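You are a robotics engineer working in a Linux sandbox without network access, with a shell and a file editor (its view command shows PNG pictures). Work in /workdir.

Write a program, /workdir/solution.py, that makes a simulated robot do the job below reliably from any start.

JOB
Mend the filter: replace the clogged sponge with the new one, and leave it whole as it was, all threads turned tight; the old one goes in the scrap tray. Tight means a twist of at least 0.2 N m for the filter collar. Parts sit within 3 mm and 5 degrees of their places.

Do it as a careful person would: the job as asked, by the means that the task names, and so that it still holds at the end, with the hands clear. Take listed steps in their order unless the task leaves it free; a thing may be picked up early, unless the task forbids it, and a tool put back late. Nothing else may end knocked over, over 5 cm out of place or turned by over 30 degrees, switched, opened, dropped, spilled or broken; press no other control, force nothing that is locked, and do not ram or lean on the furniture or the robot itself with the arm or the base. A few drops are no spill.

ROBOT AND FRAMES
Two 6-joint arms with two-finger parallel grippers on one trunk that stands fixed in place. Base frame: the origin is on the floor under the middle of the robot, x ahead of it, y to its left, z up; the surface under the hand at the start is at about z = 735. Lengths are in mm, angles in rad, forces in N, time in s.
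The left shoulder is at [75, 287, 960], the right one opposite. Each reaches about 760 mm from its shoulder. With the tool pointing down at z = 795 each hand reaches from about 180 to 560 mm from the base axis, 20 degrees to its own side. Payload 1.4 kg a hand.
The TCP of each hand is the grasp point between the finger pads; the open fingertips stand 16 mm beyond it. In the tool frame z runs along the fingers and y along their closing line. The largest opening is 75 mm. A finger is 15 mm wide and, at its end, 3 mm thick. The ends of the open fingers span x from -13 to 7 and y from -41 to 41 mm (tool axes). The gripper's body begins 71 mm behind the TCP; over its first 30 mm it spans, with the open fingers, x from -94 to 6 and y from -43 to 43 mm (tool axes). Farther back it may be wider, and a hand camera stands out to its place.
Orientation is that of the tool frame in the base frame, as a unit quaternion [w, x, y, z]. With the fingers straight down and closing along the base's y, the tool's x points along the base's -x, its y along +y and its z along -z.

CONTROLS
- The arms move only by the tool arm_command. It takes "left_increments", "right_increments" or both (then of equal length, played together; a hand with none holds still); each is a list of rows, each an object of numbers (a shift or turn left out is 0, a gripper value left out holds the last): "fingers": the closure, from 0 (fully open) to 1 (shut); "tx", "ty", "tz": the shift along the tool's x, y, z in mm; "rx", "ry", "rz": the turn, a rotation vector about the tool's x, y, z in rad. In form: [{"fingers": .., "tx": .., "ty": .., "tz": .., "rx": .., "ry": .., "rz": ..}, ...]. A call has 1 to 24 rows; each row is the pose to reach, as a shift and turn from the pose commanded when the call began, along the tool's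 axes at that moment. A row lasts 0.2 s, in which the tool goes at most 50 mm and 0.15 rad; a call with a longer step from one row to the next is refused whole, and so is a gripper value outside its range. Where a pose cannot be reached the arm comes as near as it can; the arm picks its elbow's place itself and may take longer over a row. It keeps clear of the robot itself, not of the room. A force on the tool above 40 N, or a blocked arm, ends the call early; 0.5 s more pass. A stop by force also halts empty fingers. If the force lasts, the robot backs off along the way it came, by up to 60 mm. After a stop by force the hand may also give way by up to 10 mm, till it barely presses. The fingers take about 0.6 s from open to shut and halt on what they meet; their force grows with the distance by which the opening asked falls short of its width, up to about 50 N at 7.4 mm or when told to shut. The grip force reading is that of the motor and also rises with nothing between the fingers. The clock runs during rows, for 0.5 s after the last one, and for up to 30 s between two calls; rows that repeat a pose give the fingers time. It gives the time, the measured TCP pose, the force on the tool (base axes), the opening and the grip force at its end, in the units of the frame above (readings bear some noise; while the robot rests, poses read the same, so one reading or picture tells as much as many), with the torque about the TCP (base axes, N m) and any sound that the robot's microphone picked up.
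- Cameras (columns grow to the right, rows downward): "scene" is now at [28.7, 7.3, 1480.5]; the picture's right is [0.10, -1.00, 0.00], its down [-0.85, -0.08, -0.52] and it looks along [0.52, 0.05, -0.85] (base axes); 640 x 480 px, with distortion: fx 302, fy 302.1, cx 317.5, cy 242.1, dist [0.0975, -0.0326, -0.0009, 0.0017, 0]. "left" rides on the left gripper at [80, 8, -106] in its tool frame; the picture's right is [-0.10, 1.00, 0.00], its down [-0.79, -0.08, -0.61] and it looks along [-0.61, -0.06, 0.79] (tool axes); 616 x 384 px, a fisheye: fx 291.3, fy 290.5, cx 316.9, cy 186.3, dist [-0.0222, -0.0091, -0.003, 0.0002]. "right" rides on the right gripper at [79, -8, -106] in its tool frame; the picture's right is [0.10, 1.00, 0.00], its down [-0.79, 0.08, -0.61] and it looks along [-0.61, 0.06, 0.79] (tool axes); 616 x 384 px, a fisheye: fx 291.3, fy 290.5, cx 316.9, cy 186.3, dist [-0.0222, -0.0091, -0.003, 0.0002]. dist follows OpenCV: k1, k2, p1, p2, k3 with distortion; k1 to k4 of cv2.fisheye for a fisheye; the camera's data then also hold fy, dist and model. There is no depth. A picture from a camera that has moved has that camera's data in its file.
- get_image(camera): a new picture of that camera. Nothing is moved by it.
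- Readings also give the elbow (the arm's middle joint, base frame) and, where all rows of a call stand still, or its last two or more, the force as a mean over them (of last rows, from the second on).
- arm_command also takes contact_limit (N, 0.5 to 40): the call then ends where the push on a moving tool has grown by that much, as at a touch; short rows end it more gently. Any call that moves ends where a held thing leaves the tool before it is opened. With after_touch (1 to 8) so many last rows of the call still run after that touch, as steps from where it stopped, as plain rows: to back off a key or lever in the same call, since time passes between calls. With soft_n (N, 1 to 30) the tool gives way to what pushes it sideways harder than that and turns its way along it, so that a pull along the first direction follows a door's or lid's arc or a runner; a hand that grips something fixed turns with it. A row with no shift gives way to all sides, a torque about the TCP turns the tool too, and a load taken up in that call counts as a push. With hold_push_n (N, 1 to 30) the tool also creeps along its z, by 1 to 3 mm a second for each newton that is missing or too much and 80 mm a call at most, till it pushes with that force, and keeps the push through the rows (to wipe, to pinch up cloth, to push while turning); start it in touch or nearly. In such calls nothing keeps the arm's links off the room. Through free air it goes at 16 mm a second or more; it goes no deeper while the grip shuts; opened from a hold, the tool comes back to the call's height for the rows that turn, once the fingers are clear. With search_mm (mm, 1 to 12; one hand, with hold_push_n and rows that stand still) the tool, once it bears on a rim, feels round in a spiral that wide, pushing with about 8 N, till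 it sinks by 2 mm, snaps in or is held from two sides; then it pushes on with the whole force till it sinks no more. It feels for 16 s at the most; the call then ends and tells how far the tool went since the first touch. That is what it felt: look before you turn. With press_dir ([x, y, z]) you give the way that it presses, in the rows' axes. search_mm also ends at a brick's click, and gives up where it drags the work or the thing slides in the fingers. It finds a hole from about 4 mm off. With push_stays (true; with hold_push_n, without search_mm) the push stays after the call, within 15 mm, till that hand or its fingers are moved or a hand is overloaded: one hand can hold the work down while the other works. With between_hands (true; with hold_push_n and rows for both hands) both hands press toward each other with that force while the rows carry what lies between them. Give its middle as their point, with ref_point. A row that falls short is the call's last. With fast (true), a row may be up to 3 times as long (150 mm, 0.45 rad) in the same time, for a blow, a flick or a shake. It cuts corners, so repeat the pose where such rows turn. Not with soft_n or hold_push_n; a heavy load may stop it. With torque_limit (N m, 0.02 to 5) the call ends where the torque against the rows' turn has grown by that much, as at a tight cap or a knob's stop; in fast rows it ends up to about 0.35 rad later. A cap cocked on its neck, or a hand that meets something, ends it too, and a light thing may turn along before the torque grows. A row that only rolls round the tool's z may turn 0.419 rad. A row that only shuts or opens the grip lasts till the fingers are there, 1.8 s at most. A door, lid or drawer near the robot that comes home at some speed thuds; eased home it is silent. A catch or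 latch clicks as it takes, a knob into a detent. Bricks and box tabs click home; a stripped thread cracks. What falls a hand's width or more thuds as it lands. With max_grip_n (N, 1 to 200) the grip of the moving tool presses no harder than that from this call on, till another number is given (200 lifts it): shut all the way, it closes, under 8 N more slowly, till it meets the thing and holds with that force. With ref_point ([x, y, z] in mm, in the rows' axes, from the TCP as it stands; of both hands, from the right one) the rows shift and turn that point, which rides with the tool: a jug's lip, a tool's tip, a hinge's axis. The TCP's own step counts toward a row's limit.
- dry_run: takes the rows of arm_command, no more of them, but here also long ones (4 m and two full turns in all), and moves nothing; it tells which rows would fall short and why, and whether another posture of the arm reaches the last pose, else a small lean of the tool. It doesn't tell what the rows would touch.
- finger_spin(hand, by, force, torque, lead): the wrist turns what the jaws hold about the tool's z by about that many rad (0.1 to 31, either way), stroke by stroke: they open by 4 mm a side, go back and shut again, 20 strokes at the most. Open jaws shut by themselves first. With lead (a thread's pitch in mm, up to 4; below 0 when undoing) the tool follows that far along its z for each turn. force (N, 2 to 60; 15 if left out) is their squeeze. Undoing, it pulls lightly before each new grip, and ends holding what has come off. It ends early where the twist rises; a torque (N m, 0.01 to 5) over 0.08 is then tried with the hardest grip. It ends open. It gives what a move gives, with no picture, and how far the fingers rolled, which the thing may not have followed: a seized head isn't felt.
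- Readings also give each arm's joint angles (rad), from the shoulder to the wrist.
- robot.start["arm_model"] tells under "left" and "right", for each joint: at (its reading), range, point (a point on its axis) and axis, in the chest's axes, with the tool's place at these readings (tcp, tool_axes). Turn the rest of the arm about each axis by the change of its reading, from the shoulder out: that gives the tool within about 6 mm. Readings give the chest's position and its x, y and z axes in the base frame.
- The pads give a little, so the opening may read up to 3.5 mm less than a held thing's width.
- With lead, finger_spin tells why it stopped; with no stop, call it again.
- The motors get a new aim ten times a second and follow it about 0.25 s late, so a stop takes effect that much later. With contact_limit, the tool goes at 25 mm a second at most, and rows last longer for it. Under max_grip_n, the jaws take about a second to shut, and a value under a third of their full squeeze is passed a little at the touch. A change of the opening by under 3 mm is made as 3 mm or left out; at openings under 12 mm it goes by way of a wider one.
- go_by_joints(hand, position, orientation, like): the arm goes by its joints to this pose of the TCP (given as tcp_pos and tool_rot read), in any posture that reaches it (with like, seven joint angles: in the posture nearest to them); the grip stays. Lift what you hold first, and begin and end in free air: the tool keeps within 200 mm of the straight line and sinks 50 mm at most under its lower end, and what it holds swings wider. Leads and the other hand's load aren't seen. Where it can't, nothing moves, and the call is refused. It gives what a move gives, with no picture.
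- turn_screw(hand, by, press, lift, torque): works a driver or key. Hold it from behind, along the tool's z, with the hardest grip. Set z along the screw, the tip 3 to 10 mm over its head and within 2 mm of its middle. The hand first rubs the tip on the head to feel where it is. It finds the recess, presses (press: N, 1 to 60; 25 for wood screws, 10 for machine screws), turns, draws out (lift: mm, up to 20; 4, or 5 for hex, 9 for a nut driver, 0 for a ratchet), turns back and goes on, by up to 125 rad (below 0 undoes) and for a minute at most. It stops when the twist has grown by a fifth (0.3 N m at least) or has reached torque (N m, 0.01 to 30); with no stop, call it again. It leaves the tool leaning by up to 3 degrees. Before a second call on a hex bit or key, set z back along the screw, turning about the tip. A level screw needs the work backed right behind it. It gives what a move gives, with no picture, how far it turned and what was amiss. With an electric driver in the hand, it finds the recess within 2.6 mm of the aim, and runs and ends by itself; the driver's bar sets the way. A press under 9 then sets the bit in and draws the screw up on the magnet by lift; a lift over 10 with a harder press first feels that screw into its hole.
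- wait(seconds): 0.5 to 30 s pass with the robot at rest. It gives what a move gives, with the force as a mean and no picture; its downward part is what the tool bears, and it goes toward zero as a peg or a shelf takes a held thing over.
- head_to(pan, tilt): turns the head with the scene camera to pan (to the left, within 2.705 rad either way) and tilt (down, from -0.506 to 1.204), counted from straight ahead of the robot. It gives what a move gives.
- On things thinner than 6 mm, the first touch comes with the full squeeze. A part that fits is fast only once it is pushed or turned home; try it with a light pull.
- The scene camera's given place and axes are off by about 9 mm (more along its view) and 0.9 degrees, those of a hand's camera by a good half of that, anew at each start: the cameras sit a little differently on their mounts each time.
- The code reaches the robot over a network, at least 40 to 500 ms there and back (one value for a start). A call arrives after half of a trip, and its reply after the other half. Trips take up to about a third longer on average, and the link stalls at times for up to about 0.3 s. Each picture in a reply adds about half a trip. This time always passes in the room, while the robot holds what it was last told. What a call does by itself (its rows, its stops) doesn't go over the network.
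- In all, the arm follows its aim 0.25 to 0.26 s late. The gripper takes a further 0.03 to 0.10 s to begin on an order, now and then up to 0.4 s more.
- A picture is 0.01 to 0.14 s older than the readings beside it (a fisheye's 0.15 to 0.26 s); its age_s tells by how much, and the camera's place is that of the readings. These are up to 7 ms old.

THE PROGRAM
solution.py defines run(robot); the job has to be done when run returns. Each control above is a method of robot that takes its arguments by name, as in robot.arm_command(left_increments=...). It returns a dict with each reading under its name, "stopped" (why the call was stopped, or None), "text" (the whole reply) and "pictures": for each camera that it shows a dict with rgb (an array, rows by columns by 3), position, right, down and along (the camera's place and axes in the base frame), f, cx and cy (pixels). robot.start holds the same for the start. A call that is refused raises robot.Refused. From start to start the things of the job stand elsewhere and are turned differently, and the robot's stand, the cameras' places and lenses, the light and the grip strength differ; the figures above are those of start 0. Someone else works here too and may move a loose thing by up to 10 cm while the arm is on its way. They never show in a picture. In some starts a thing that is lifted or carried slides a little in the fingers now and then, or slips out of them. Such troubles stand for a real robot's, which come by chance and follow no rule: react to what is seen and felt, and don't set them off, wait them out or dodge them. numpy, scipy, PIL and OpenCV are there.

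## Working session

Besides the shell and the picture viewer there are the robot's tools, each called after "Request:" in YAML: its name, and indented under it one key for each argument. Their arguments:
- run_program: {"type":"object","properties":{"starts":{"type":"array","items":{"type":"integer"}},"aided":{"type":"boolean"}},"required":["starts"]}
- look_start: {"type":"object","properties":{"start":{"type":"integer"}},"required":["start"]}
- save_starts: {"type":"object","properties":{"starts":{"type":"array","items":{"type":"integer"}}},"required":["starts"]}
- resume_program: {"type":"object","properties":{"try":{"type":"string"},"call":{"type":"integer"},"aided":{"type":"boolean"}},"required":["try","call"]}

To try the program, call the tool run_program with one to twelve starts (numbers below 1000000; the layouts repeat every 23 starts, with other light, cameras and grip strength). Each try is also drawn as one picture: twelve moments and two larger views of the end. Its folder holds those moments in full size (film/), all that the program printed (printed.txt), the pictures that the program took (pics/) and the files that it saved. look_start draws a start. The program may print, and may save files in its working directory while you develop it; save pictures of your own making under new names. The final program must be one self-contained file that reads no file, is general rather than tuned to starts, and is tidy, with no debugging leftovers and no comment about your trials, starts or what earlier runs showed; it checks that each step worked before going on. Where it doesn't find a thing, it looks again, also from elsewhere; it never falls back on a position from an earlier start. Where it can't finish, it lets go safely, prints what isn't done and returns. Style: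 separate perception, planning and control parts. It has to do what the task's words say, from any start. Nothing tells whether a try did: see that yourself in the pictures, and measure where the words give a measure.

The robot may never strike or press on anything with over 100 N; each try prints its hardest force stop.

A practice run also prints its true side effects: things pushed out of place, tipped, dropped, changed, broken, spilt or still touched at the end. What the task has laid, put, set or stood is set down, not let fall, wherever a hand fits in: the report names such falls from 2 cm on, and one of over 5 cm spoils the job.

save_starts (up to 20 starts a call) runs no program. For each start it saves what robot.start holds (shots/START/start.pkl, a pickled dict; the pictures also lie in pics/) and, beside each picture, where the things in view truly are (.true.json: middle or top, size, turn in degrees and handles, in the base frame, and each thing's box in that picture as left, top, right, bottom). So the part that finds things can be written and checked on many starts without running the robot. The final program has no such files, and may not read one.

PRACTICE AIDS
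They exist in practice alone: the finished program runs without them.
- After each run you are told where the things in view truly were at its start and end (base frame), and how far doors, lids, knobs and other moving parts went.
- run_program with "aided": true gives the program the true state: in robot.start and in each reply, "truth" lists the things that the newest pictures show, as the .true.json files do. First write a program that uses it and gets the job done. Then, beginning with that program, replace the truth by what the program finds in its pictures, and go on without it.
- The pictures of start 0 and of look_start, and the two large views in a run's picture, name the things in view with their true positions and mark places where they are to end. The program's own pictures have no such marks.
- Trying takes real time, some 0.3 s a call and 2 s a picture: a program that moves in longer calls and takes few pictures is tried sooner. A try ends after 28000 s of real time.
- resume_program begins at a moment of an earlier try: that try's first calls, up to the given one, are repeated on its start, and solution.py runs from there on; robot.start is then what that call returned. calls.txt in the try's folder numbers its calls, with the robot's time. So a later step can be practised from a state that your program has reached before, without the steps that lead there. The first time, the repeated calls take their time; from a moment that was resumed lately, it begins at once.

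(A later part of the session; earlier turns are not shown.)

```bash
cd /workdir && ls && wc -l src/*.py *.py && cat src/a_geometry.py src/b_vision.py
```

```text
__pycache__
an1.py
an2.py
an3.py
an4.py
an5.py
an6.py
an7.py
build.py
dev.py
devlib.py
exp1.py
expbase.py
harness.py
kin.py
mock.py
mont.py
old
pics
py
runs
shapefit.py
shots
solution.py
src
start0
tmp
   136 src/a_geometry.py
   314 src/b_vision.py
    90 src/c_gripper.py
   206 src/d_parts.py
   343 src/e_planning.py
   246 src/f_arm.py
   280 src/g_handling.py
   366 src/h_job.py
    17 an1.py
    20 an2.py
    18 an3.py
    37 an4.py
    24 an5.py
    12 an6.py
    15 an7.py
     8 build.py
    39 dev.py
    48 devlib.py
    77 exp1.py
    47 expbase.py
   100 harness.py
    48 kin.py
   119 mock.py
    17 mont.py
    24 shapefit.py
    20 solution.py
  2671 total
"""Mends the aquarium filter: swaps its clogged sponge for the new one and puts it together again."""

import itertools
import re

import cv2
import numpy as np
from scipy.ndimage import gaussian_filter1d, uniform_filter1d
from scipy.spatial import ConvexHull
from scipy.spatial.distance import cdist
from scipy.spatial.transform import Rotation

# =============================================================================
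# Geometry
# =============================================================================

UP = np.array([0.0, 0.0, 1.0])


def unit(v):
    v = np.asarray(v, float)
    return v / (np.linalg.norm(v, axis=-1, keepdims=True) + 1e-12)


def norm(v):
    return float(np.linalg.norm(v))


def turn(vector):
    return cv2.Rodrigues(np.array(vector, float))[0]


def rotvec(matrix):
    return Rotation.from_matrix(matrix).as_rotvec()


def angle_between(a, b):
    return float(np.arctan2(norm(np.cross(a, b)), np.dot(a, b)))


def swing(a, b):
    """The smallest rotation that takes direction a to direction b."""
    return turn(unit(np.cross(a, b)) * angle_between(a, b))


def heading(yaw):
    return np.array([np.cos(yaw), np.sin(yaw), 0.0])


def bearing(v):
    return float(np.arctan2(v[1], v[0]))


def level(v):
    """The horizontal part of v."""
    return np.asarray(v, float) * (1, 1, 0)


def plane_grid(half_x, half_y, step):
    x, y = np.meshgrid(np.arange(-(half_x // step), half_x // step + 1), np.arange(-(half_y // step), half_y // step + 1))
    return step * np.column_stack([x.ravel(), y.ravel(), np.zeros(x.size)])


class Pose:
    """A rigid frame: origin p, and axes as the columns of R."""

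    def __init__(self, p=(0.0, 0.0, 0.0), R=None):
        self.p = np.array(p, float)
        self.R = np.eye(3) if R is None else np.array(R, float)

    @staticmethod
    def along(p, axis):
        return Pose(p, swing(UP, unit(axis)))

    @staticmethod
    def upright(p, yaw=0.0):
        return Pose(p, turn(UP * yaw))

    @property
    def axis(self):
        return self.R[:, 2]

    def __mul__(self, other):
        return Pose(self.p + self.R @ other.p, self.R @ other.R)

    def inverse(self):
        return Pose(-self.R.T @ self.p, self.R.T)

    def apply(self, points):
        return np.asarray(points, float) @ self.R.T + self.p

    def local(self, points):
        return (np.asarray(points, float) - self.p) @ self.R

    def shifted(self, offset):
        return Pose(self.p + offset, self.R)

    def raised(self, height):
        """The frame moved along its own z."""
        return self.shifted(self.axis * height)

    def turned(self, rotation, about):
        return Pose(about + rotation @ (self.p - about), rotation @ self.R)

    def laid_on(self, other):
        """The frame moved onto another one's origin and z axis, with as little spin as can be."""
        return Pose(other.p, swing(self.axis, other.axis) @ self.R)

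    def toward(self, other, share):
        return Pose(self.p + share * (other.p - self.p), self.R @ turn(share * rotvec(self.R.T @ other.R)))

    def gap(self, other):
        """Distance (mm) and angle (rad) to another pose."""
        return norm(other.p - self.p), norm(rotvec(self.R.T @ other.R))


def box_distance(local, half):
    """Distance from points to a box round the origin; below zero inside it."""
    out = np.abs(local) - half
    return np.linalg.norm(np.maximum(out, 0), axis=1) + np.minimum(out.max(axis=1), 0)


class Box:
    """A solid that can hide things from a camera and be in an arm's way."""

    def __init__(self, pose, half):
        self.pose, self.half = pose, np.array(half, float)

    def hits(self, origin, rays):
        start, local = self.pose.local(origin), rays @ self.pose.R + 1e-9
        ends = np.array([(side * self.half - start) / local for side in (-1, 1)])
        enter, leave = ends.min(axis=0).max(axis=1), ends.max(axis=0).min(axis=1)
        return np.where((enter <= leave) & (enter > 0), enter, np.inf), None

    def distance(self, points):
        return box_distance(self.pose.local(points), self.half)


# =============================================================================
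# Perception: pictures, colours and outline fitting
# =============================================================================

# Mean and spread of (red/green, blue/green, brightness) in logs, after balancing on the work board.
COLOURS = {
    "board": ((0.18, -0.32, -0.05), (0.04, 0.07, 0.25)),
    "green": ((-0.70, -0.45, -0.55), (0.30, 0.20, 0.45)),
    "blue": ((-0.56, 0.37, -0.45), (0.28, 0.15, 0.50)),
    "brown": ((0.19, -0.45, -0.85), (0.07, 0.14, 0.35)),
    "dark": ((0.02, -0.03, -1.05), (0.08, 0.10, 0.45)),
    "pale": ((-0.06, -0.04, 0.00), (0.04, 0.05, 0.35)),
}
CLUTTER = 0.04  # likelihood of a pixel being none of these
PROBE_DEPTH = 4.5  # colours are compared this far inside and outside an outline


class View:
    """A picture with its camera: projection both ways and per-pixel colour classes."""

    def __init__(self, picture, pose=None, gripper=None):
        self.rgb = np.asarray(picture["rgb"]).astype(np.float32)
        self.height, self.width = self.rgb.shape[:2]
        self.focal = np.array([picture["f"], picture.get("fy", picture["f"])], float)
        self.centre = np.array([picture["cx"], picture["cy"]], float)
        self.dist = np.asarray(picture.get("dist", np.zeros(5)), float)
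        self.fisheye = picture.get("model") == "fisheye"
        axes = np.column_stack([picture["right"], picture["down"], picture["along"]])
        self.pose = pose or Pose(picture["position"], axes)
        self.gripper = gripper
        self._balance()
        self._shares = self._clear = None

    def _balance(self):
        logs = np.log(cv2.GaussianBlur(self.rgb, (0, 0), 0.7) + 8.0)
        tone = np.dstack([logs[..., 0] - logs[..., 1], logs[..., 2] - logs[..., 1], logs[..., 1]])
        sample = tone[::3, ::3].reshape(-1, 3)
        board = np.array([0.19, -0.33, np.log(140.0)])
        for _ in range(6):
            near = (np.abs(sample - board) < (0.08, 0.09, 0.6)).all(axis=1)
            if near.sum() < 150:
                break
            board = np.median(sample[near], axis=0)
        self.tone = (tone - board + (0.18, -0.32, 0.0)).astype(np.float32)
        self.colour = (self.rgb / np.exp(board[2])).astype(np.float32)

    def share(self, name):
        """Per pixel, the probability that it shows this colour."""
        if self._shares is None:
            likely = {key: np.exp(-0.5 * (((self.tone - np.float32(mean)) / np.float32(spread)) ** 2).sum(axis=2))
                      for key, (mean, spread) in COLOURS.items()}
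            total = sum(likely.values()) + CLUTTER
            self._shares = {key: (value / total).astype(np.float32) for key, value in likely.items()}
        return self._shares[name]

    def clear(self):
        """Per pixel, 1 where it shows the room and 0 on the gripper or the lens's border."""
        if self._clear is None:
            grid = np.stack(np.meshgrid(np.arange(1.5, self.width, 4), np.arange(1.5, self.height, 4)), axis=-1)
            free = self.shows(grid, 0.0)
            if self.gripper:
                free &= np.isinf(self.gripper.hits(self.pose.p, self.rays(grid.reshape(-1, 2)))[0]).reshape(free.shape)
            self._clear = cv2.resize(free.astype(np.float32), (self.width, self.height))
        return self._clear

    def _bend(self, theta):
        k, t2 = self.dist, theta ** 2
        return theta * (1 + t2 * (k[0] + t2 * (k[1] + t2 * (k[2] + t2 * k[3]))))

    def _distort(self, xy):
        k1, k2, p1, p2, k3 = self.dist
        x, y = xy[..., 0], xy[..., 1]
        r2 = np.minimum(x * x + y * y, 3.0)
        gain = 1 + r2 * (k1 + r2 * (k2 + r2 * k3))
        return np.stack([x * gain + 2 * p1 * x * y + p2 * (r2 + 2 * x * x),
                         y * gain + p1 * (r2 + 2 * y * y) + 2 * p2 * x * y], axis=-1)

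    def project(self, points):
        local = self.pose.local(points)
        if self.fisheye:
            radial = np.hypot(local[..., 0], local[..., 1]) + 1e-9
            theta = np.minimum(np.arctan2(radial, local[..., 2]), 1.5)
            flat = local[..., :2] * (self._bend(theta) / radial)[..., None]
        else:
            flat = self._distort(local[..., :2] / np.maximum(local[..., 2:], 1.0))
        return flat * self.focal + self.centre

    def rays(self, pixels):
        flat = (np.asarray(pixels, float) - self.centre) / self.focal
        if self.fisheye:
            bent = np.linalg.norm(flat, axis=-1) + 1e-9
            theta = bent.copy()
            for _ in range(6):
                theta = np.minimum(theta + bent - self._bend(theta), 1.5)
            local = np.concatenate([flat * (np.sin(theta) / bent)[..., None], np.cos(theta)[..., None]], axis=-1)
        else:
            xy = flat.copy()
            for _ in range(8):
                xy += flat - self._distort(xy)
            local = unit(np.concatenate([xy, np.ones_like(xy[..., :1])], axis=-1))
        return local @ self.pose.R.T

    def open_to(self, points, solids):
        """For each point, whether none of the solids stands before it."""
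        depth = np.linalg.norm(points - self.pose.p, axis=1)
        return np.all([depth > 0] + [solid.hits(self.pose.p, unit(points - self.pose.p))[0] > depth
                                     for solid in solids], axis=0)

    def shows(self, pixels, margin=4.0):
        pixels = np.asarray(pixels)
        inside = ((pixels > margin) & (pixels < (self.width - 1 - margin, self.height - 1 - margin))).all(axis=-1)
        if self.fisheye:
            inside &= np.linalg.norm(pixels - self.centre, axis=-1) < 292 - margin
        return inside

    @staticmethod
    def sample(image, pixels):
        """The image at a table of pixels; zero outside it."""
        pixels = np.clip(pixels, -9, 9999).astype(np.float32)
        return np.concatenate([cv2.remap(image, part[..., 0], part[..., 1], cv2.INTER_LINEAR)
                               for part in np.array_split(pixels, len(pixels) // 30000 + 1)])


class Edges:
    """Edge evidence along the normals of a predicted outline; the normals point outward."""

    STEP = 0.5

    def __init__(self, view, pixels, normals, colours, reach):
        self.pixels, self.normals = pixels, normals
        pad = 8
        count = int(reach / self.STEP) + pad
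        offsets = np.arange(-count, count + 1) * self.STEP
        lines = pixels[:, None] + normals[:, None] * offsets[None, :, None]
        tangents = normals[:, None, ::-1] * (1, -1)
        profile = sum(view.sample(view.colour, lines + shift * tangents) for shift in (-1.2, 0, 1.2)) / 3
        slope = gaussian_filter1d(profile, 1.3, axis=1, order=1) / self.STEP
        level = uniform_filter1d(profile.mean(axis=2), 11, axis=1) + 0.3
        grey = slope.mean(axis=2, keepdims=True)
        strength = np.sqrt(grey[..., 0] ** 2 + 2.0 * ((slope - grey) ** 2).sum(axis=2)) / level
        own = np.zeros(strength.shape, np.float32)
        for name in set(colours):
            rows = colours == name
            own[rows] = view.sample(view.share(name), lines[rows])
        own = uniform_filter1d(own, 5, axis=1)
        inner, outer = np.roll(own, 5, axis=1), np.roll(own, -5, axis=1)
        before, after = np.roll(strength, 1, axis=1), np.roll(strength, -1, axis=1)
        peak = (strength >= before) & (strength > after)
        contrast = strength ** 2 / (strength ** 2 + 0.035 ** 2)
        weight = peak * contrast * (0.1 + 0.9 * inner) * (1.0 - 0.9 * outer)
        shift = 0.5 * (before - after) / np.minimum(before - 2 * strength + after, -1e-9)
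        weight[:, :pad] = weight[:, -pad:] = 0
        best = np.argsort(-weight, axis=1)[:, :6]
        self.weight = np.take_along_axis(weight, best, axis=1)
        self.offset = offsets[best] + self.STEP * np.clip(np.take_along_axis(shift, best, axis=1), -1, 1)

    def match(self, pixels, blur):
        """For the outline moved to these pixels: the way to its edges, and the belief in each."""
        at = ((pixels - self.pixels) * self.normals).sum(axis=-1)
        miss = self.offset - at[..., None]
        near = self.weight * np.exp(-0.5 * (miss / blur) ** 2)
        total = near.sum(axis=-1)
        return (near * miss).sum(axis=-1) / (total + 1e-9), total / (total + 0.12)


def cylinder_hits(origin, rays, radius, low, high):
    """Distance along each ray to an upright cylinder round the z axis (inf for a miss)."""
    a = rays[:, 0] ** 2 + rays[:, 1] ** 2 + 1e-12
    b = rays[:, 0] * origin[0] + rays[:, 1] * origin[1]
    root = b * b - a * (origin[0] ** 2 + origin[1] ** 2 - radius ** 2)
    half = np.sqrt(np.maximum(root, 0))
    rise = np.where(np.abs(rays[:, 2]) < 1e-9, 1e-9, rays[:, 2])
    t0, t1 = (low - origin[2]) / rise, (high - origin[2]) / rise
    enter = np.maximum((-b - half) / a, np.minimum(t0, t1))
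    leave = np.minimum((-b + half) / a, np.maximum(t0, t1))
    return np.where((root > 0) & (enter <= leave) & (enter > 0), enter, np.inf)


class Body:
    """A stack of cylinders (radius, bottom, top, colour) on one axis, at a pose."""

    def __init__(self, shape, pose):
        self.shape, self.pose = list(shape), pose
        self.match = 0.0  # how well its colours were found in a picture
        self.quality = 0.0  # how much of its outline was
        self.seen_height = 0.0  # the mean height of that outline

    @property
    def radius(self):
        return max(radius for radius, _, _, _ in self.shape)

    @property
    def height(self):
        return max(high for _, _, high, _ in self.shape)

    @property
    def middle(self):
        return self.pose.apply(UP * self.height / 2)

    def distance(self, points):
        local = self.pose.local(points)
        radial = np.hypot(local[:, 0], local[:, 1])
        return np.min([box_distance(np.column_stack([radial, local[:, 2] - (low + high) / 2]), (radius, (high - low) / 2))
                       for radius, low, high, _ in self.shape], axis=0)

    def hits(self, origin, rays):
        """Distance to the body along each ray, and the index of the cylinder that is met."""
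        start, local = self.pose.local(origin), rays @ self.pose.R
        depths = np.array([cylinder_hits(start, local, r, low, high) for r, low, high, _ in self.shape])
        return depths.min(axis=0), depths.argmin(axis=0)

    def _contours(self, eye, spacing):
        """Rims and flanks as seen from eye: points, tangents, points inside and cylinder indices."""
        found = []
        for index, (radius, low, high, _) in enumerate(self.shape):
            angles = np.linspace(0, 2 * np.pi, max(12, int(2 * np.pi * radius / spacing)), endpoint=False)
            ring = np.column_stack([np.cos(angles), np.sin(angles), 0 * angles])
            facing = (ring[:, :2] * (eye[:2] - radius * ring[:, :2])).sum(axis=1) > 0
            for level, open_face in ((low, eye[2] < low), (high, eye[2] > high)):
                rim = ring[(facing != open_face) | (high - low < 0.5)]
                points = rim * radius + UP * level
                found.append((points, np.cross(UP, rim), 0.9 * rim * radius + UP * (0.9 * level + 0.05 * (low + high)),
                              np.full(len(rim), index)))
            distance = np.hypot(eye[0], eye[1])
            if distance > 1.1 * radius and high - low > spacing:
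                levels = np.arange(low + spacing / 2, high, spacing)[:, None] * UP
                for side in (-1, 1):
                    flank = radius * heading(np.arctan2(eye[1], eye[0]) + side * np.arccos(radius / distance))
                    found.append((levels + flank, 0 * levels + UP, levels + 0.9 * flank, np.full(len(levels), index)))
        return [np.concatenate(column) for column in zip(*found)]

    def outline(self, view, others=(), masked=True):
        """Visible colour borders: points in the body's frame, their image normals and inner colours."""
        eye = self.pose.local(view.pose.p)
        points, tangents, inside, index = self._contours(eye, max(1.5, norm(eye) / 110))
        pixels = view.project(self.pose.apply(points))
        normals = unit(view.project(self.pose.apply(points + 0.1 * tangents)) - pixels)[:, ::-1] * (1, -1)
        normals *= np.sign(((pixels - view.project(self.pose.apply(inside))) * normals).sum(axis=1))[:, None]
        colours = np.array([part[3] for part in self.shape])
        depth = np.linalg.norm(points - eye, axis=1)
        inner_rays, outer_rays = view.rays(pixels - 1.5 * normals), view.rays(pixels + 1.5 * normals)
        inner_depth, inner = self.hits(view.pose.p, inner_rays)
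        outer_depth, outer = self.hits(view.pose.p, outer_rays)
        keep = view.shows(pixels) & np.isfinite(inner_depth) & (inner == index)
        keep &= np.isinf(outer_depth) | ((colours[outer] != colours[index]) & (outer_depth > depth - 4))
        gripper = view.gripper if masked else None
        for other in list(others) + ([gripper] if gripper else []):
            for rays in (inner_rays, outer_rays):
                keep &= other.hits(view.pose.p, rays)[0] > depth
        if gripper:
            keep &= (colours[index] != "dark") | np.isinf(gripper.hits(view.pose.p, outer_rays)[0])
        return points[keep], normals[keep], colours[index][keep]

    def seek(self, view, shifts, others=()):
        """Move the body by the one of these shifts that puts it best on its colours in the picture."""
        points, normals, colours = self.outline(view, masked=False)
        self.match = 0.0
        if len(points) < 12 or not len(shifts):
            return self
        thinned = slice(None, None, len(points) // 90 + 1)
        points, normals, colours = self.pose.apply(points[thinned]), normals[thinned], colours[thinned]
        pixels = view.project(points)
        outward = PROBE_DEPTH * unit(view.rays(pixels + normals) - view.rays(pixels))

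        def own_colour(probes, rows):
            found = np.zeros(probes.shape[:2])
            for name in set(colours[rows]):
                columns = colours[rows] == name
                found[:, columns] = view.sample(view.share(name), probes[:, columns])
            return found

        few = slice(None, None, 6)
        rough = view.project((points - outward)[few] + shifts[:, None])
        shifts = shifts[np.argsort(-(own_colour(rough, few) * view.sample(view.clear(), rough)).sum(axis=1))[:900]]
        inner, outer = (view.project(points + side * outward + shifts[:, None]) for side in (-1, 1))
        shown = view.sample(view.clear(), inner) * view.open_to(
            (points - outward + shifts[:, None]).reshape(-1, 3), others).reshape(inner.shape[:2])
        evidence = own_colour(inner, slice(None)) * (1 - 0.9 * own_colour(outer, slice(None)))
        score = (shown * evidence).sum(axis=1) / np.maximum(shown.sum(axis=1), 0.6 * len(points))
        self.pose, self.match = self.pose.shifted(shifts[score.argmax()]), float(score.max())
        return self

    def fit(self, view, slack, lean, others=()):
        """Move the body onto its outline in the picture.

        slack (mm) and lean (rad) tell how well its place and its axis are known beforehand.
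        """
        prior = self.pose
        middle = UP * np.mean([part[2] for part in self.shape])
        scale = view.focal[0] / norm(prior.apply(middle) - view.pose.p)
        reach = float(np.clip(2.0 * slack * scale, 5, 40))
        stiffness = np.diag([slack ** -2] * 3 + [lean ** -2] * 2)
        for blurs in ((reach / 2, reach / 3, reach / 4.5, 2.0), (2.0, 1.5, 1.2), (1.2, 1.0, 0.8)):
            points, normals, colours = self.outline(view, others)
            if len(points) < 12:
                self.quality = 0.0
                return self
            edges = Edges(view, view.project(self.pose.apply(points)), normals, colours, 2 * blurs[0] + 2)
            for blur in np.repeat(blurs, 3):
                placed, pivot = self.pose.apply(points), self.pose.apply(middle)
                pixels = view.project(placed)
                miss, belief = edges.match(pixels, blur)
                pull = np.column_stack([((view.project(placed + 0.1 * e) - pixels) * normals).sum(axis=1) / 0.1
                                        for e in np.eye(3)])
                tilts = self.pose.R[:, :2]
                jacobian = np.hstack([pull, np.cross(placed - pivot, pull) @ tilts])
                weighted = jacobian.T * belief / max(blur, 1.5) ** 2
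                off = np.r_[pivot - prior.apply(middle), np.cross(prior.axis, self.pose.axis) @ tilts]
                step = np.linalg.solve(weighted @ jacobian + stiffness, weighted @ miss - stiffness @ off)
                self.pose = self.pose.turned(turn(tilts @ step[3:]), pivot).shifted(step[:3])
        self.quality, self.seen_height = float(np.sum(belief) / max(len(points), 30)), float(points[:, 2].mean())
        return self
```

```bash
cd /workdir && cat src/c_gripper.py src/d_parts.py
```

```text
# =============================================================================
# Perception: the gripper as its own camera sees it
# =============================================================================

FULL_OPENING = 75.0
TIP_REACH = 16.0  # the fingertips stand this far beyond the TCP
# Outline of a finger from its camera, in tool axes with y from the pad: outer edge, tip, back edge.
FINGER_OUTLINE = np.array([(6, 18.2, -37.5), (6, 7.1, -11), (6, 2.4, 16), (6, 0, 16), (-8, 0, 16), (-33.8, 0, -21.5)])
FINGER_PIECES = (
    [(x, y, z) for z, back, thick in ((17, -9, 3.4), (-11, -28, 8.2)) for x in (7, back) for y in (-0.7, thick)],
    [(x, y, z) for z, back, thick in ((-11, -28, 8.2), (-45, -52, 23), (-66, -70, 26))
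     for x in (7, back) for y in (-0.7, thick)],
)
GRIPPER_BODY = [(x, y, z) for x in (-94, 7) for y in (-43, 43) for z in (-110, -58)]


class Gripper:
    """The fingers and their body as convex pieces, for telling what they hide."""

    def __init__(self, tool, opening):
        self.pose = tool
        pieces = [(np.array(piece, float) + (0, opening / 2, 0)) * (1, side, 1)
                  for piece in FINGER_PIECES for side in (-1, 1)]
        self.planes = [ConvexHull(piece).equations for piece in pieces + [GRIPPER_BODY]]

    def hits(self, origin, rays):
        start, local = self.pose.local(origin), rays @ self.pose.R
        depth = np.full(len(rays), np.inf)
        for planes in self.planes:
            speed = local @ planes[:, :3].T
            speed[np.abs(speed) < 1e-9] = 1e-9
            t = -(planes[:, :3] @ start + planes[:, 3]) / speed
            enter = np.where(speed < 0, t, -np.inf).max(axis=1)
            leave = np.where(speed > 0, t, np.inf).min(axis=1)
            depth = np.minimum(depth, np.where((enter <= leave) & (enter > 0), enter, np.inf))
        return depth, None


def finger_outline(opening):
    """Points on the outline of both fingers, with tangents that run the same way round each."""
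    shares = (np.linspace(0.05, 0.9, 10), np.linspace(0.1, 0.9, 10), (0.4, 0.5, 0.6), (0.3, 0.5, 0.7),
              np.linspace(0.1, 1.0, 12))
    points, tangents = [], []
    for side in (-1, 1):
        corners = (FINGER_OUTLINE + (0, opening / 2, 0)) * (1, side, 1)
        for start, end, along in list(zip(corners, corners[1:], shares))[:5 if opening > 40 else 3]:
            points += [start + share * (end - start) for share in along]
            tangents += [side * unit(end - start)] * len(along)
    return np.array(points), np.array(tangents)


def calibrate_mount(nominal, shots):
    """The camera's true pose on the gripper, from pictures of the fingers: [(picture, opening)].

    Returns the pose and the share of the fingers' outline that was found.
    """
    views = [(View(picture, nominal), *finger_outline(opening)) for picture, opening in shots]

    def mount(error):
        return Pose(nominal.p + error[:3], turn(error[3:] / 200) @ nominal.R)

    def project(error):
        for view, _, _ in views:
            view.pose = mount(error)
        return [view.project(points) for view, points, _ in views]

    def evidence(error, reach):
        found = []
        for (view, points, tangents), pixels in zip(views, project(error)):
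            normals = unit(view.project(points + 0.1 * tangents) - pixels)[:, ::-1] * (-1, 1)
            found.append(Edges(view, pixels, normals, np.full(len(points), "dark"), reach))
        return found

    steps = np.arange(-13.5, 13.6, 1.5)
    grid = np.stack(np.meshgrid(steps, steps, steps), axis=-1).reshape(-1, 3)
    score = np.mean([edges.match(view.project(points[None] - grid[:, None]), 2.0)[1].mean(axis=1)
                     for edges, (view, points, _) in zip(evidence(np.zeros(6), 34), views)], axis=0)
    error = np.r_[grid[np.argmax(score - 0.0003 * (grid ** 2).sum(axis=1))], 0, 0, 0]
    stiffness = np.diag(np.array([4.0, 4.0, 4.0, 1.1, 1.1, 1.1]) ** -2)
    for blur in (2.5, 2.0, 1.5, 1.2, 1.0, 1.0):
        found = evidence(error, 7)
        miss, belief = map(np.concatenate, zip(*[edges.match(edges.pixels, blur) for edges in found]))
        jacobian = np.column_stack([
            np.concatenate([((pixels - edges.pixels) * edges.normals).sum(axis=1) / 0.1
                            for pixels, edges in zip(project(error + 0.1 * e), found)]) for e in np.eye(6)])
        weighted = jacobian.T * belief
        error += np.linalg.solve(weighted @ jacobian + stiffness, weighted @ miss - stiffness @ error)
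    return mount(error), float(belief.mean())


# =============================================================================
# Perception: the things of the job
# =============================================================================

BOARD_Z = 744.0
BOARD_HALF = (310.0, 275.0)
LEAFLET_FACE = Pose((138, 0, 130), turn((0, -1.047, 0)))  # in the board's frame; its x runs up the page
LEAFLET_HALF = (150.0, 210.0)
TRAY_HALF, TRAY_RIM, TRAY_FLOOR = 60.0, 22.0, 4.0

# Shapes as stacks of (radius, bottom, top, colour), from each part's own underside.
FOOT = [(54.6, 0, 10.7, "dark"), (30.4, 10.7, 40, "dark")]
POST = [(12.0, 40, 106, "dark"), (7.5, 106, 122, "dark")]
OLD_SPONGE = [(29, 0, 50, "brown")]
NEW_SPONGE = [(29, 0, 50, "blue")]
COLLAR = [(21.9, -0.7, 14.4, "green")]
TUBE = [(15.6, 0.5, 16.6, "pale"), (11.3, 16.6, 86, "pale")]
POST_TOP = POST[-1][2]

# The robot's own mounting plate and the mast of its head.
TRUNK = (Box(Pose((31, 0, 760)), (112, 402, 161)), Box(Pose((-10, 0, 1200)), (45, 45, 320)))

GOOD_MATCH, GOOD_FIT = 0.25, 0.42


class Part(Body):
    """A part of the filter. Its pose is None while it is not known where it is."""

    def __init__(self, name, shape, seat, grip_height, grip_width, squeeze):
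        super().__init__(shape, None)
        self.name = name
        self.seat = seat  # height of its underside in the finished filter
        self.grip_height, self.grip_width, self.squeeze = grip_height, grip_width, squeeze

    @property
    def standing(self):
        return self.pose.axis[2] > 0.9

    @property
    def reversible(self):
        return len(self.shape) == 1

    def resting_poses(self, point):
        """The ways in which it can stand or lie on the board at a point."""
        ground = level(point) + UP * BOARD_Z
        slope = (self.shape[-1][0] - self.radius) / (self.height - self.shape[0][2] + 1.0)
        turns = np.arange(0, np.pi if self.reversible else 2 * np.pi, np.pi / 8)
        lying = [Pose.along(ground + UP * self.radius - heading(yaw) * self.height / 2, heading(yaw) + UP * slope)
                 for yaw in turns]
        return [Pose(ground)] + lying


class Filter(Body):
    """The foot with the parts that sit on it."""

    name, standing = "filter", True

    def __init__(self, parts):
        super().__init__(FOOT, None)
        self.levels = {}
        for part in parts:
            self.add(part, part.seat)

    def add(self, part, height):
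        self.levels[part] = height
        self._restack()

    def remove(self, part):
        if part in self.levels:
            part.pose = self.pose.raised(self.levels.pop(part))
            self._restack()

    def without(self, part):
        return Body(self._stack([other for other in self.levels if other is not part]), self.pose)

    def resting_poses(self, point):
        return [Pose(level(point) + UP * BOARD_Z)]

    def _stack(self, parts):
        shape = FOOT + [(radius, low + self.levels[part], high + self.levels[part], colour)
                        for part in parts for radius, low, high, colour in part.shape]
        covered = max(high for _, _, high, _ in shape)
        return shape + [(radius, max(low, covered), high, colour) for radius, low, high, colour in POST
                        if high > covered + 3]

    def _restack(self):
        self.shape = self._stack(self.levels)


class Scene:
    """What is known of where things are."""

    def __init__(self):
        self.old_sponge = Part("clogged sponge", OLD_SPONGE, 40.0, 36.0, 54.0, 7.0)
        self.new_sponge = Part("new sponge", NEW_SPONGE, 40.0, 36.0, 54.0, 7.0)
        self.collar = Part("collar", COLLAR, 90.0, 19.0, 42.0, 200.0)
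        self.tube = Part("lift tube", TUBE, 108.0, 72.0, 20.0, 200.0)
        self.parts = (self.old_sponge, self.new_sponge, self.collar, self.tube)
        self.filter = Filter((self.old_sponge, self.collar, self.tube))
        self.board = self.leaflet = self.tray = None
        self.carried = set()

    def place_board(self, pose):
        self.board = pose
        self.leaflet = Box(pose * LEAFLET_FACE.raised(-90), (LEAFLET_HALF[0] + 5, LEAFLET_HALF[1] + 5, 95))

    def place_tray(self, pose):
        self.tray = Box(pose.raised(TRAY_RIM / 2), (TRAY_HALF, TRAY_HALF, TRAY_RIM / 2))

    def pose_of(self, part):
        return self.filter.pose.raised(self.filter.levels[part]) if part in self.filter.levels else part.pose

    def solids(self, *but):
        """All that stands on the board or belongs to the trunk."""
        loose = [part for part in self.parts if part not in self.filter.levels and part not in self.carried]
        return [solid for solid in (self.filter, self.leaflet, self.tray, *loose, *TRUNK)
                if solid is not None and solid.pose is not None and solid not in but]

    def floor_points(self, step, border=0.0):
        """Points on the board, and up to border beyond it, where something can stand."""
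        points = self.board.apply(plane_grid(BOARD_HALF[0] + border, BOARD_HALF[1] + border, step))
        return points[self.leaflet.distance(points + UP * 10) > 0]


def match_rectangles(view, rectangles, places, yaws, step):
    """The pose on the board's plane at which rectangles best enclose what their images show.

    Each rectangle is (frame, half sizes, image). Returns the pose and its contrast, from 0 to 1.
    """
    along = np.linspace(-0.85, 0.85, 7)
    sides = [(np.column_stack([0 * along + x + y * along, 0 * along + y + x * along, 0 * along]), np.array([x, y, 0]))
             for x, y in ((1, 0), (-1, 0), (0, 1), (0, -1))]
    size = max(max(half) for _, half, _ in rectangles)

    def contrast(places, yaw, band):
        total = 0.0
        for frame, half, image in rectangles:
            for sign in (-1, 1):
                probes = frame.apply(np.vstack([edge * (*half, 0) + sign * band * out for edge, out in sides]))
                pixels = view.project(probes @ turn(UP * yaw).T + places[:, None])
                total -= sign * (view.sample(image, pixels) * view.sample(view.clear(), pixels)).mean(axis=1)
        return total / len(rectangles)

    while True:
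        scores = np.array([contrast(places, yaw, max(step, 7.0)) + contrast(places, yaw, max(2 * step, 12.0))
                           for yaw in yaws]) / 2
        row, column = np.unravel_index(scores.argmax(), scores.shape)
        if step < 3:
            return Pose.upright(places[column], yaws[row]), float(scores.max())
        step /= 2
        places, yaws = places[column] + plane_grid(3 * step, 3 * step, step), yaws[row] + np.arange(-3, 4) * step / size


def find_board(view):
    """The work board with its leaflet, or None."""
    paper = ((view.tone[..., 2] > 0) & (view.tone[..., 1] > -0.2)).astype(np.float32)
    rectangles = [(Pose(), BOARD_HALF, view.share("board")), (LEAFLET_FACE, LEAFLET_HALF, paper)]
    places = plane_grid(300, 560, 24) + (480, 0, BOARD_Z)
    pose, contrast = match_rectangles(view, rectangles, places, np.arange(-1.5, 1.51, 0.09), 24)
    return pose if contrast > 0.2 else None


def find_tray(view, scene, points):
    """The tray near one of these points and how clearly it shows, or None."""
    others = scene.solids(scene.tray, scene.old_sponge)
    for solid in others:
        points = points[solid.distance(points + UP * 5) > 0.7 * TRAY_HALF]
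    points = points[view.open_to(points, [solid for solid in others if isinstance(solid, Box)])]
    if not len(points):
        return None, 0.0
    metal = (1 - view.share("board")) * (1 - view.share("blue")) * (view.tone[..., 2] > -1.0)
    rectangle = (Pose(UP * 0.6 * TRAY_RIM), (TRAY_HALF, TRAY_HALF), metal.astype(np.float32))
    pose, contrast = match_rectangles(view, [rectangle], points, np.arange(0, np.pi / 2, 0.2), 10)
    return (pose if contrast > 0.3 else None), contrast


def find_body(view, shape, poses, shifts, others, slack=12.0, lean=0.06):
    """The shape as it shows near one of these poses, moved by one of the shifts; or None."""
    guesses = sorted((Body(shape, pose).seek(view, shifts, others) for pose in poses), key=lambda body: -body.match)
    found = [body.fit(view, slack, lean, others).fit(view, 4.0, lean / 2, others)
             for body in guesses[:4] if body.match > max(GOOD_MATCH, 0.7 * guesses[0].match)]
    best = max(found, key=lambda body: body.quality + body.match, default=None)
    return best if best and best.quality > GOOD_FIT else None


def find_anywhere(view, scene, thing):
    """A thing wherever it shows on the board, standing or lying; or None."""
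    others = scene.solids(thing, *([] if thing is scene.tube else [scene.tray]))
    points = scene.floor_points(5.0, 120.0)
    points = points[view.shows(view.project(points))]
    if not len(points):
        return None
    centre = points[np.linalg.norm(points - np.median(points, axis=0), axis=1).argmin()]
    rough = Body(thing.shape, Pose(centre)).seek(view, points - centre, others)
    return find_body(view, thing.shape, thing.resting_poses(rough.pose.p), plane_grid(50, 50, 4.0), others, lean=0.1)


def find_level(view, scene, part, low, high):
    """The height between low and high at which a part shows on the filter's axis, or None."""
    rest = scene.filter.without(part)
    body = Body(part.shape, rest.pose).seek(view, np.arange(low, high + 0.1)[:, None] * rest.pose.axis)
    body.fit(view, 2.0, 0.01, [Body(FOOT, rest.pose)])
    place = rest.pose.local(body.pose.p)
    return float(place[2]) if body.match > GOOD_MATCH and body.quality > GOOD_FIT and norm(place[:2]) < 5 else None
```

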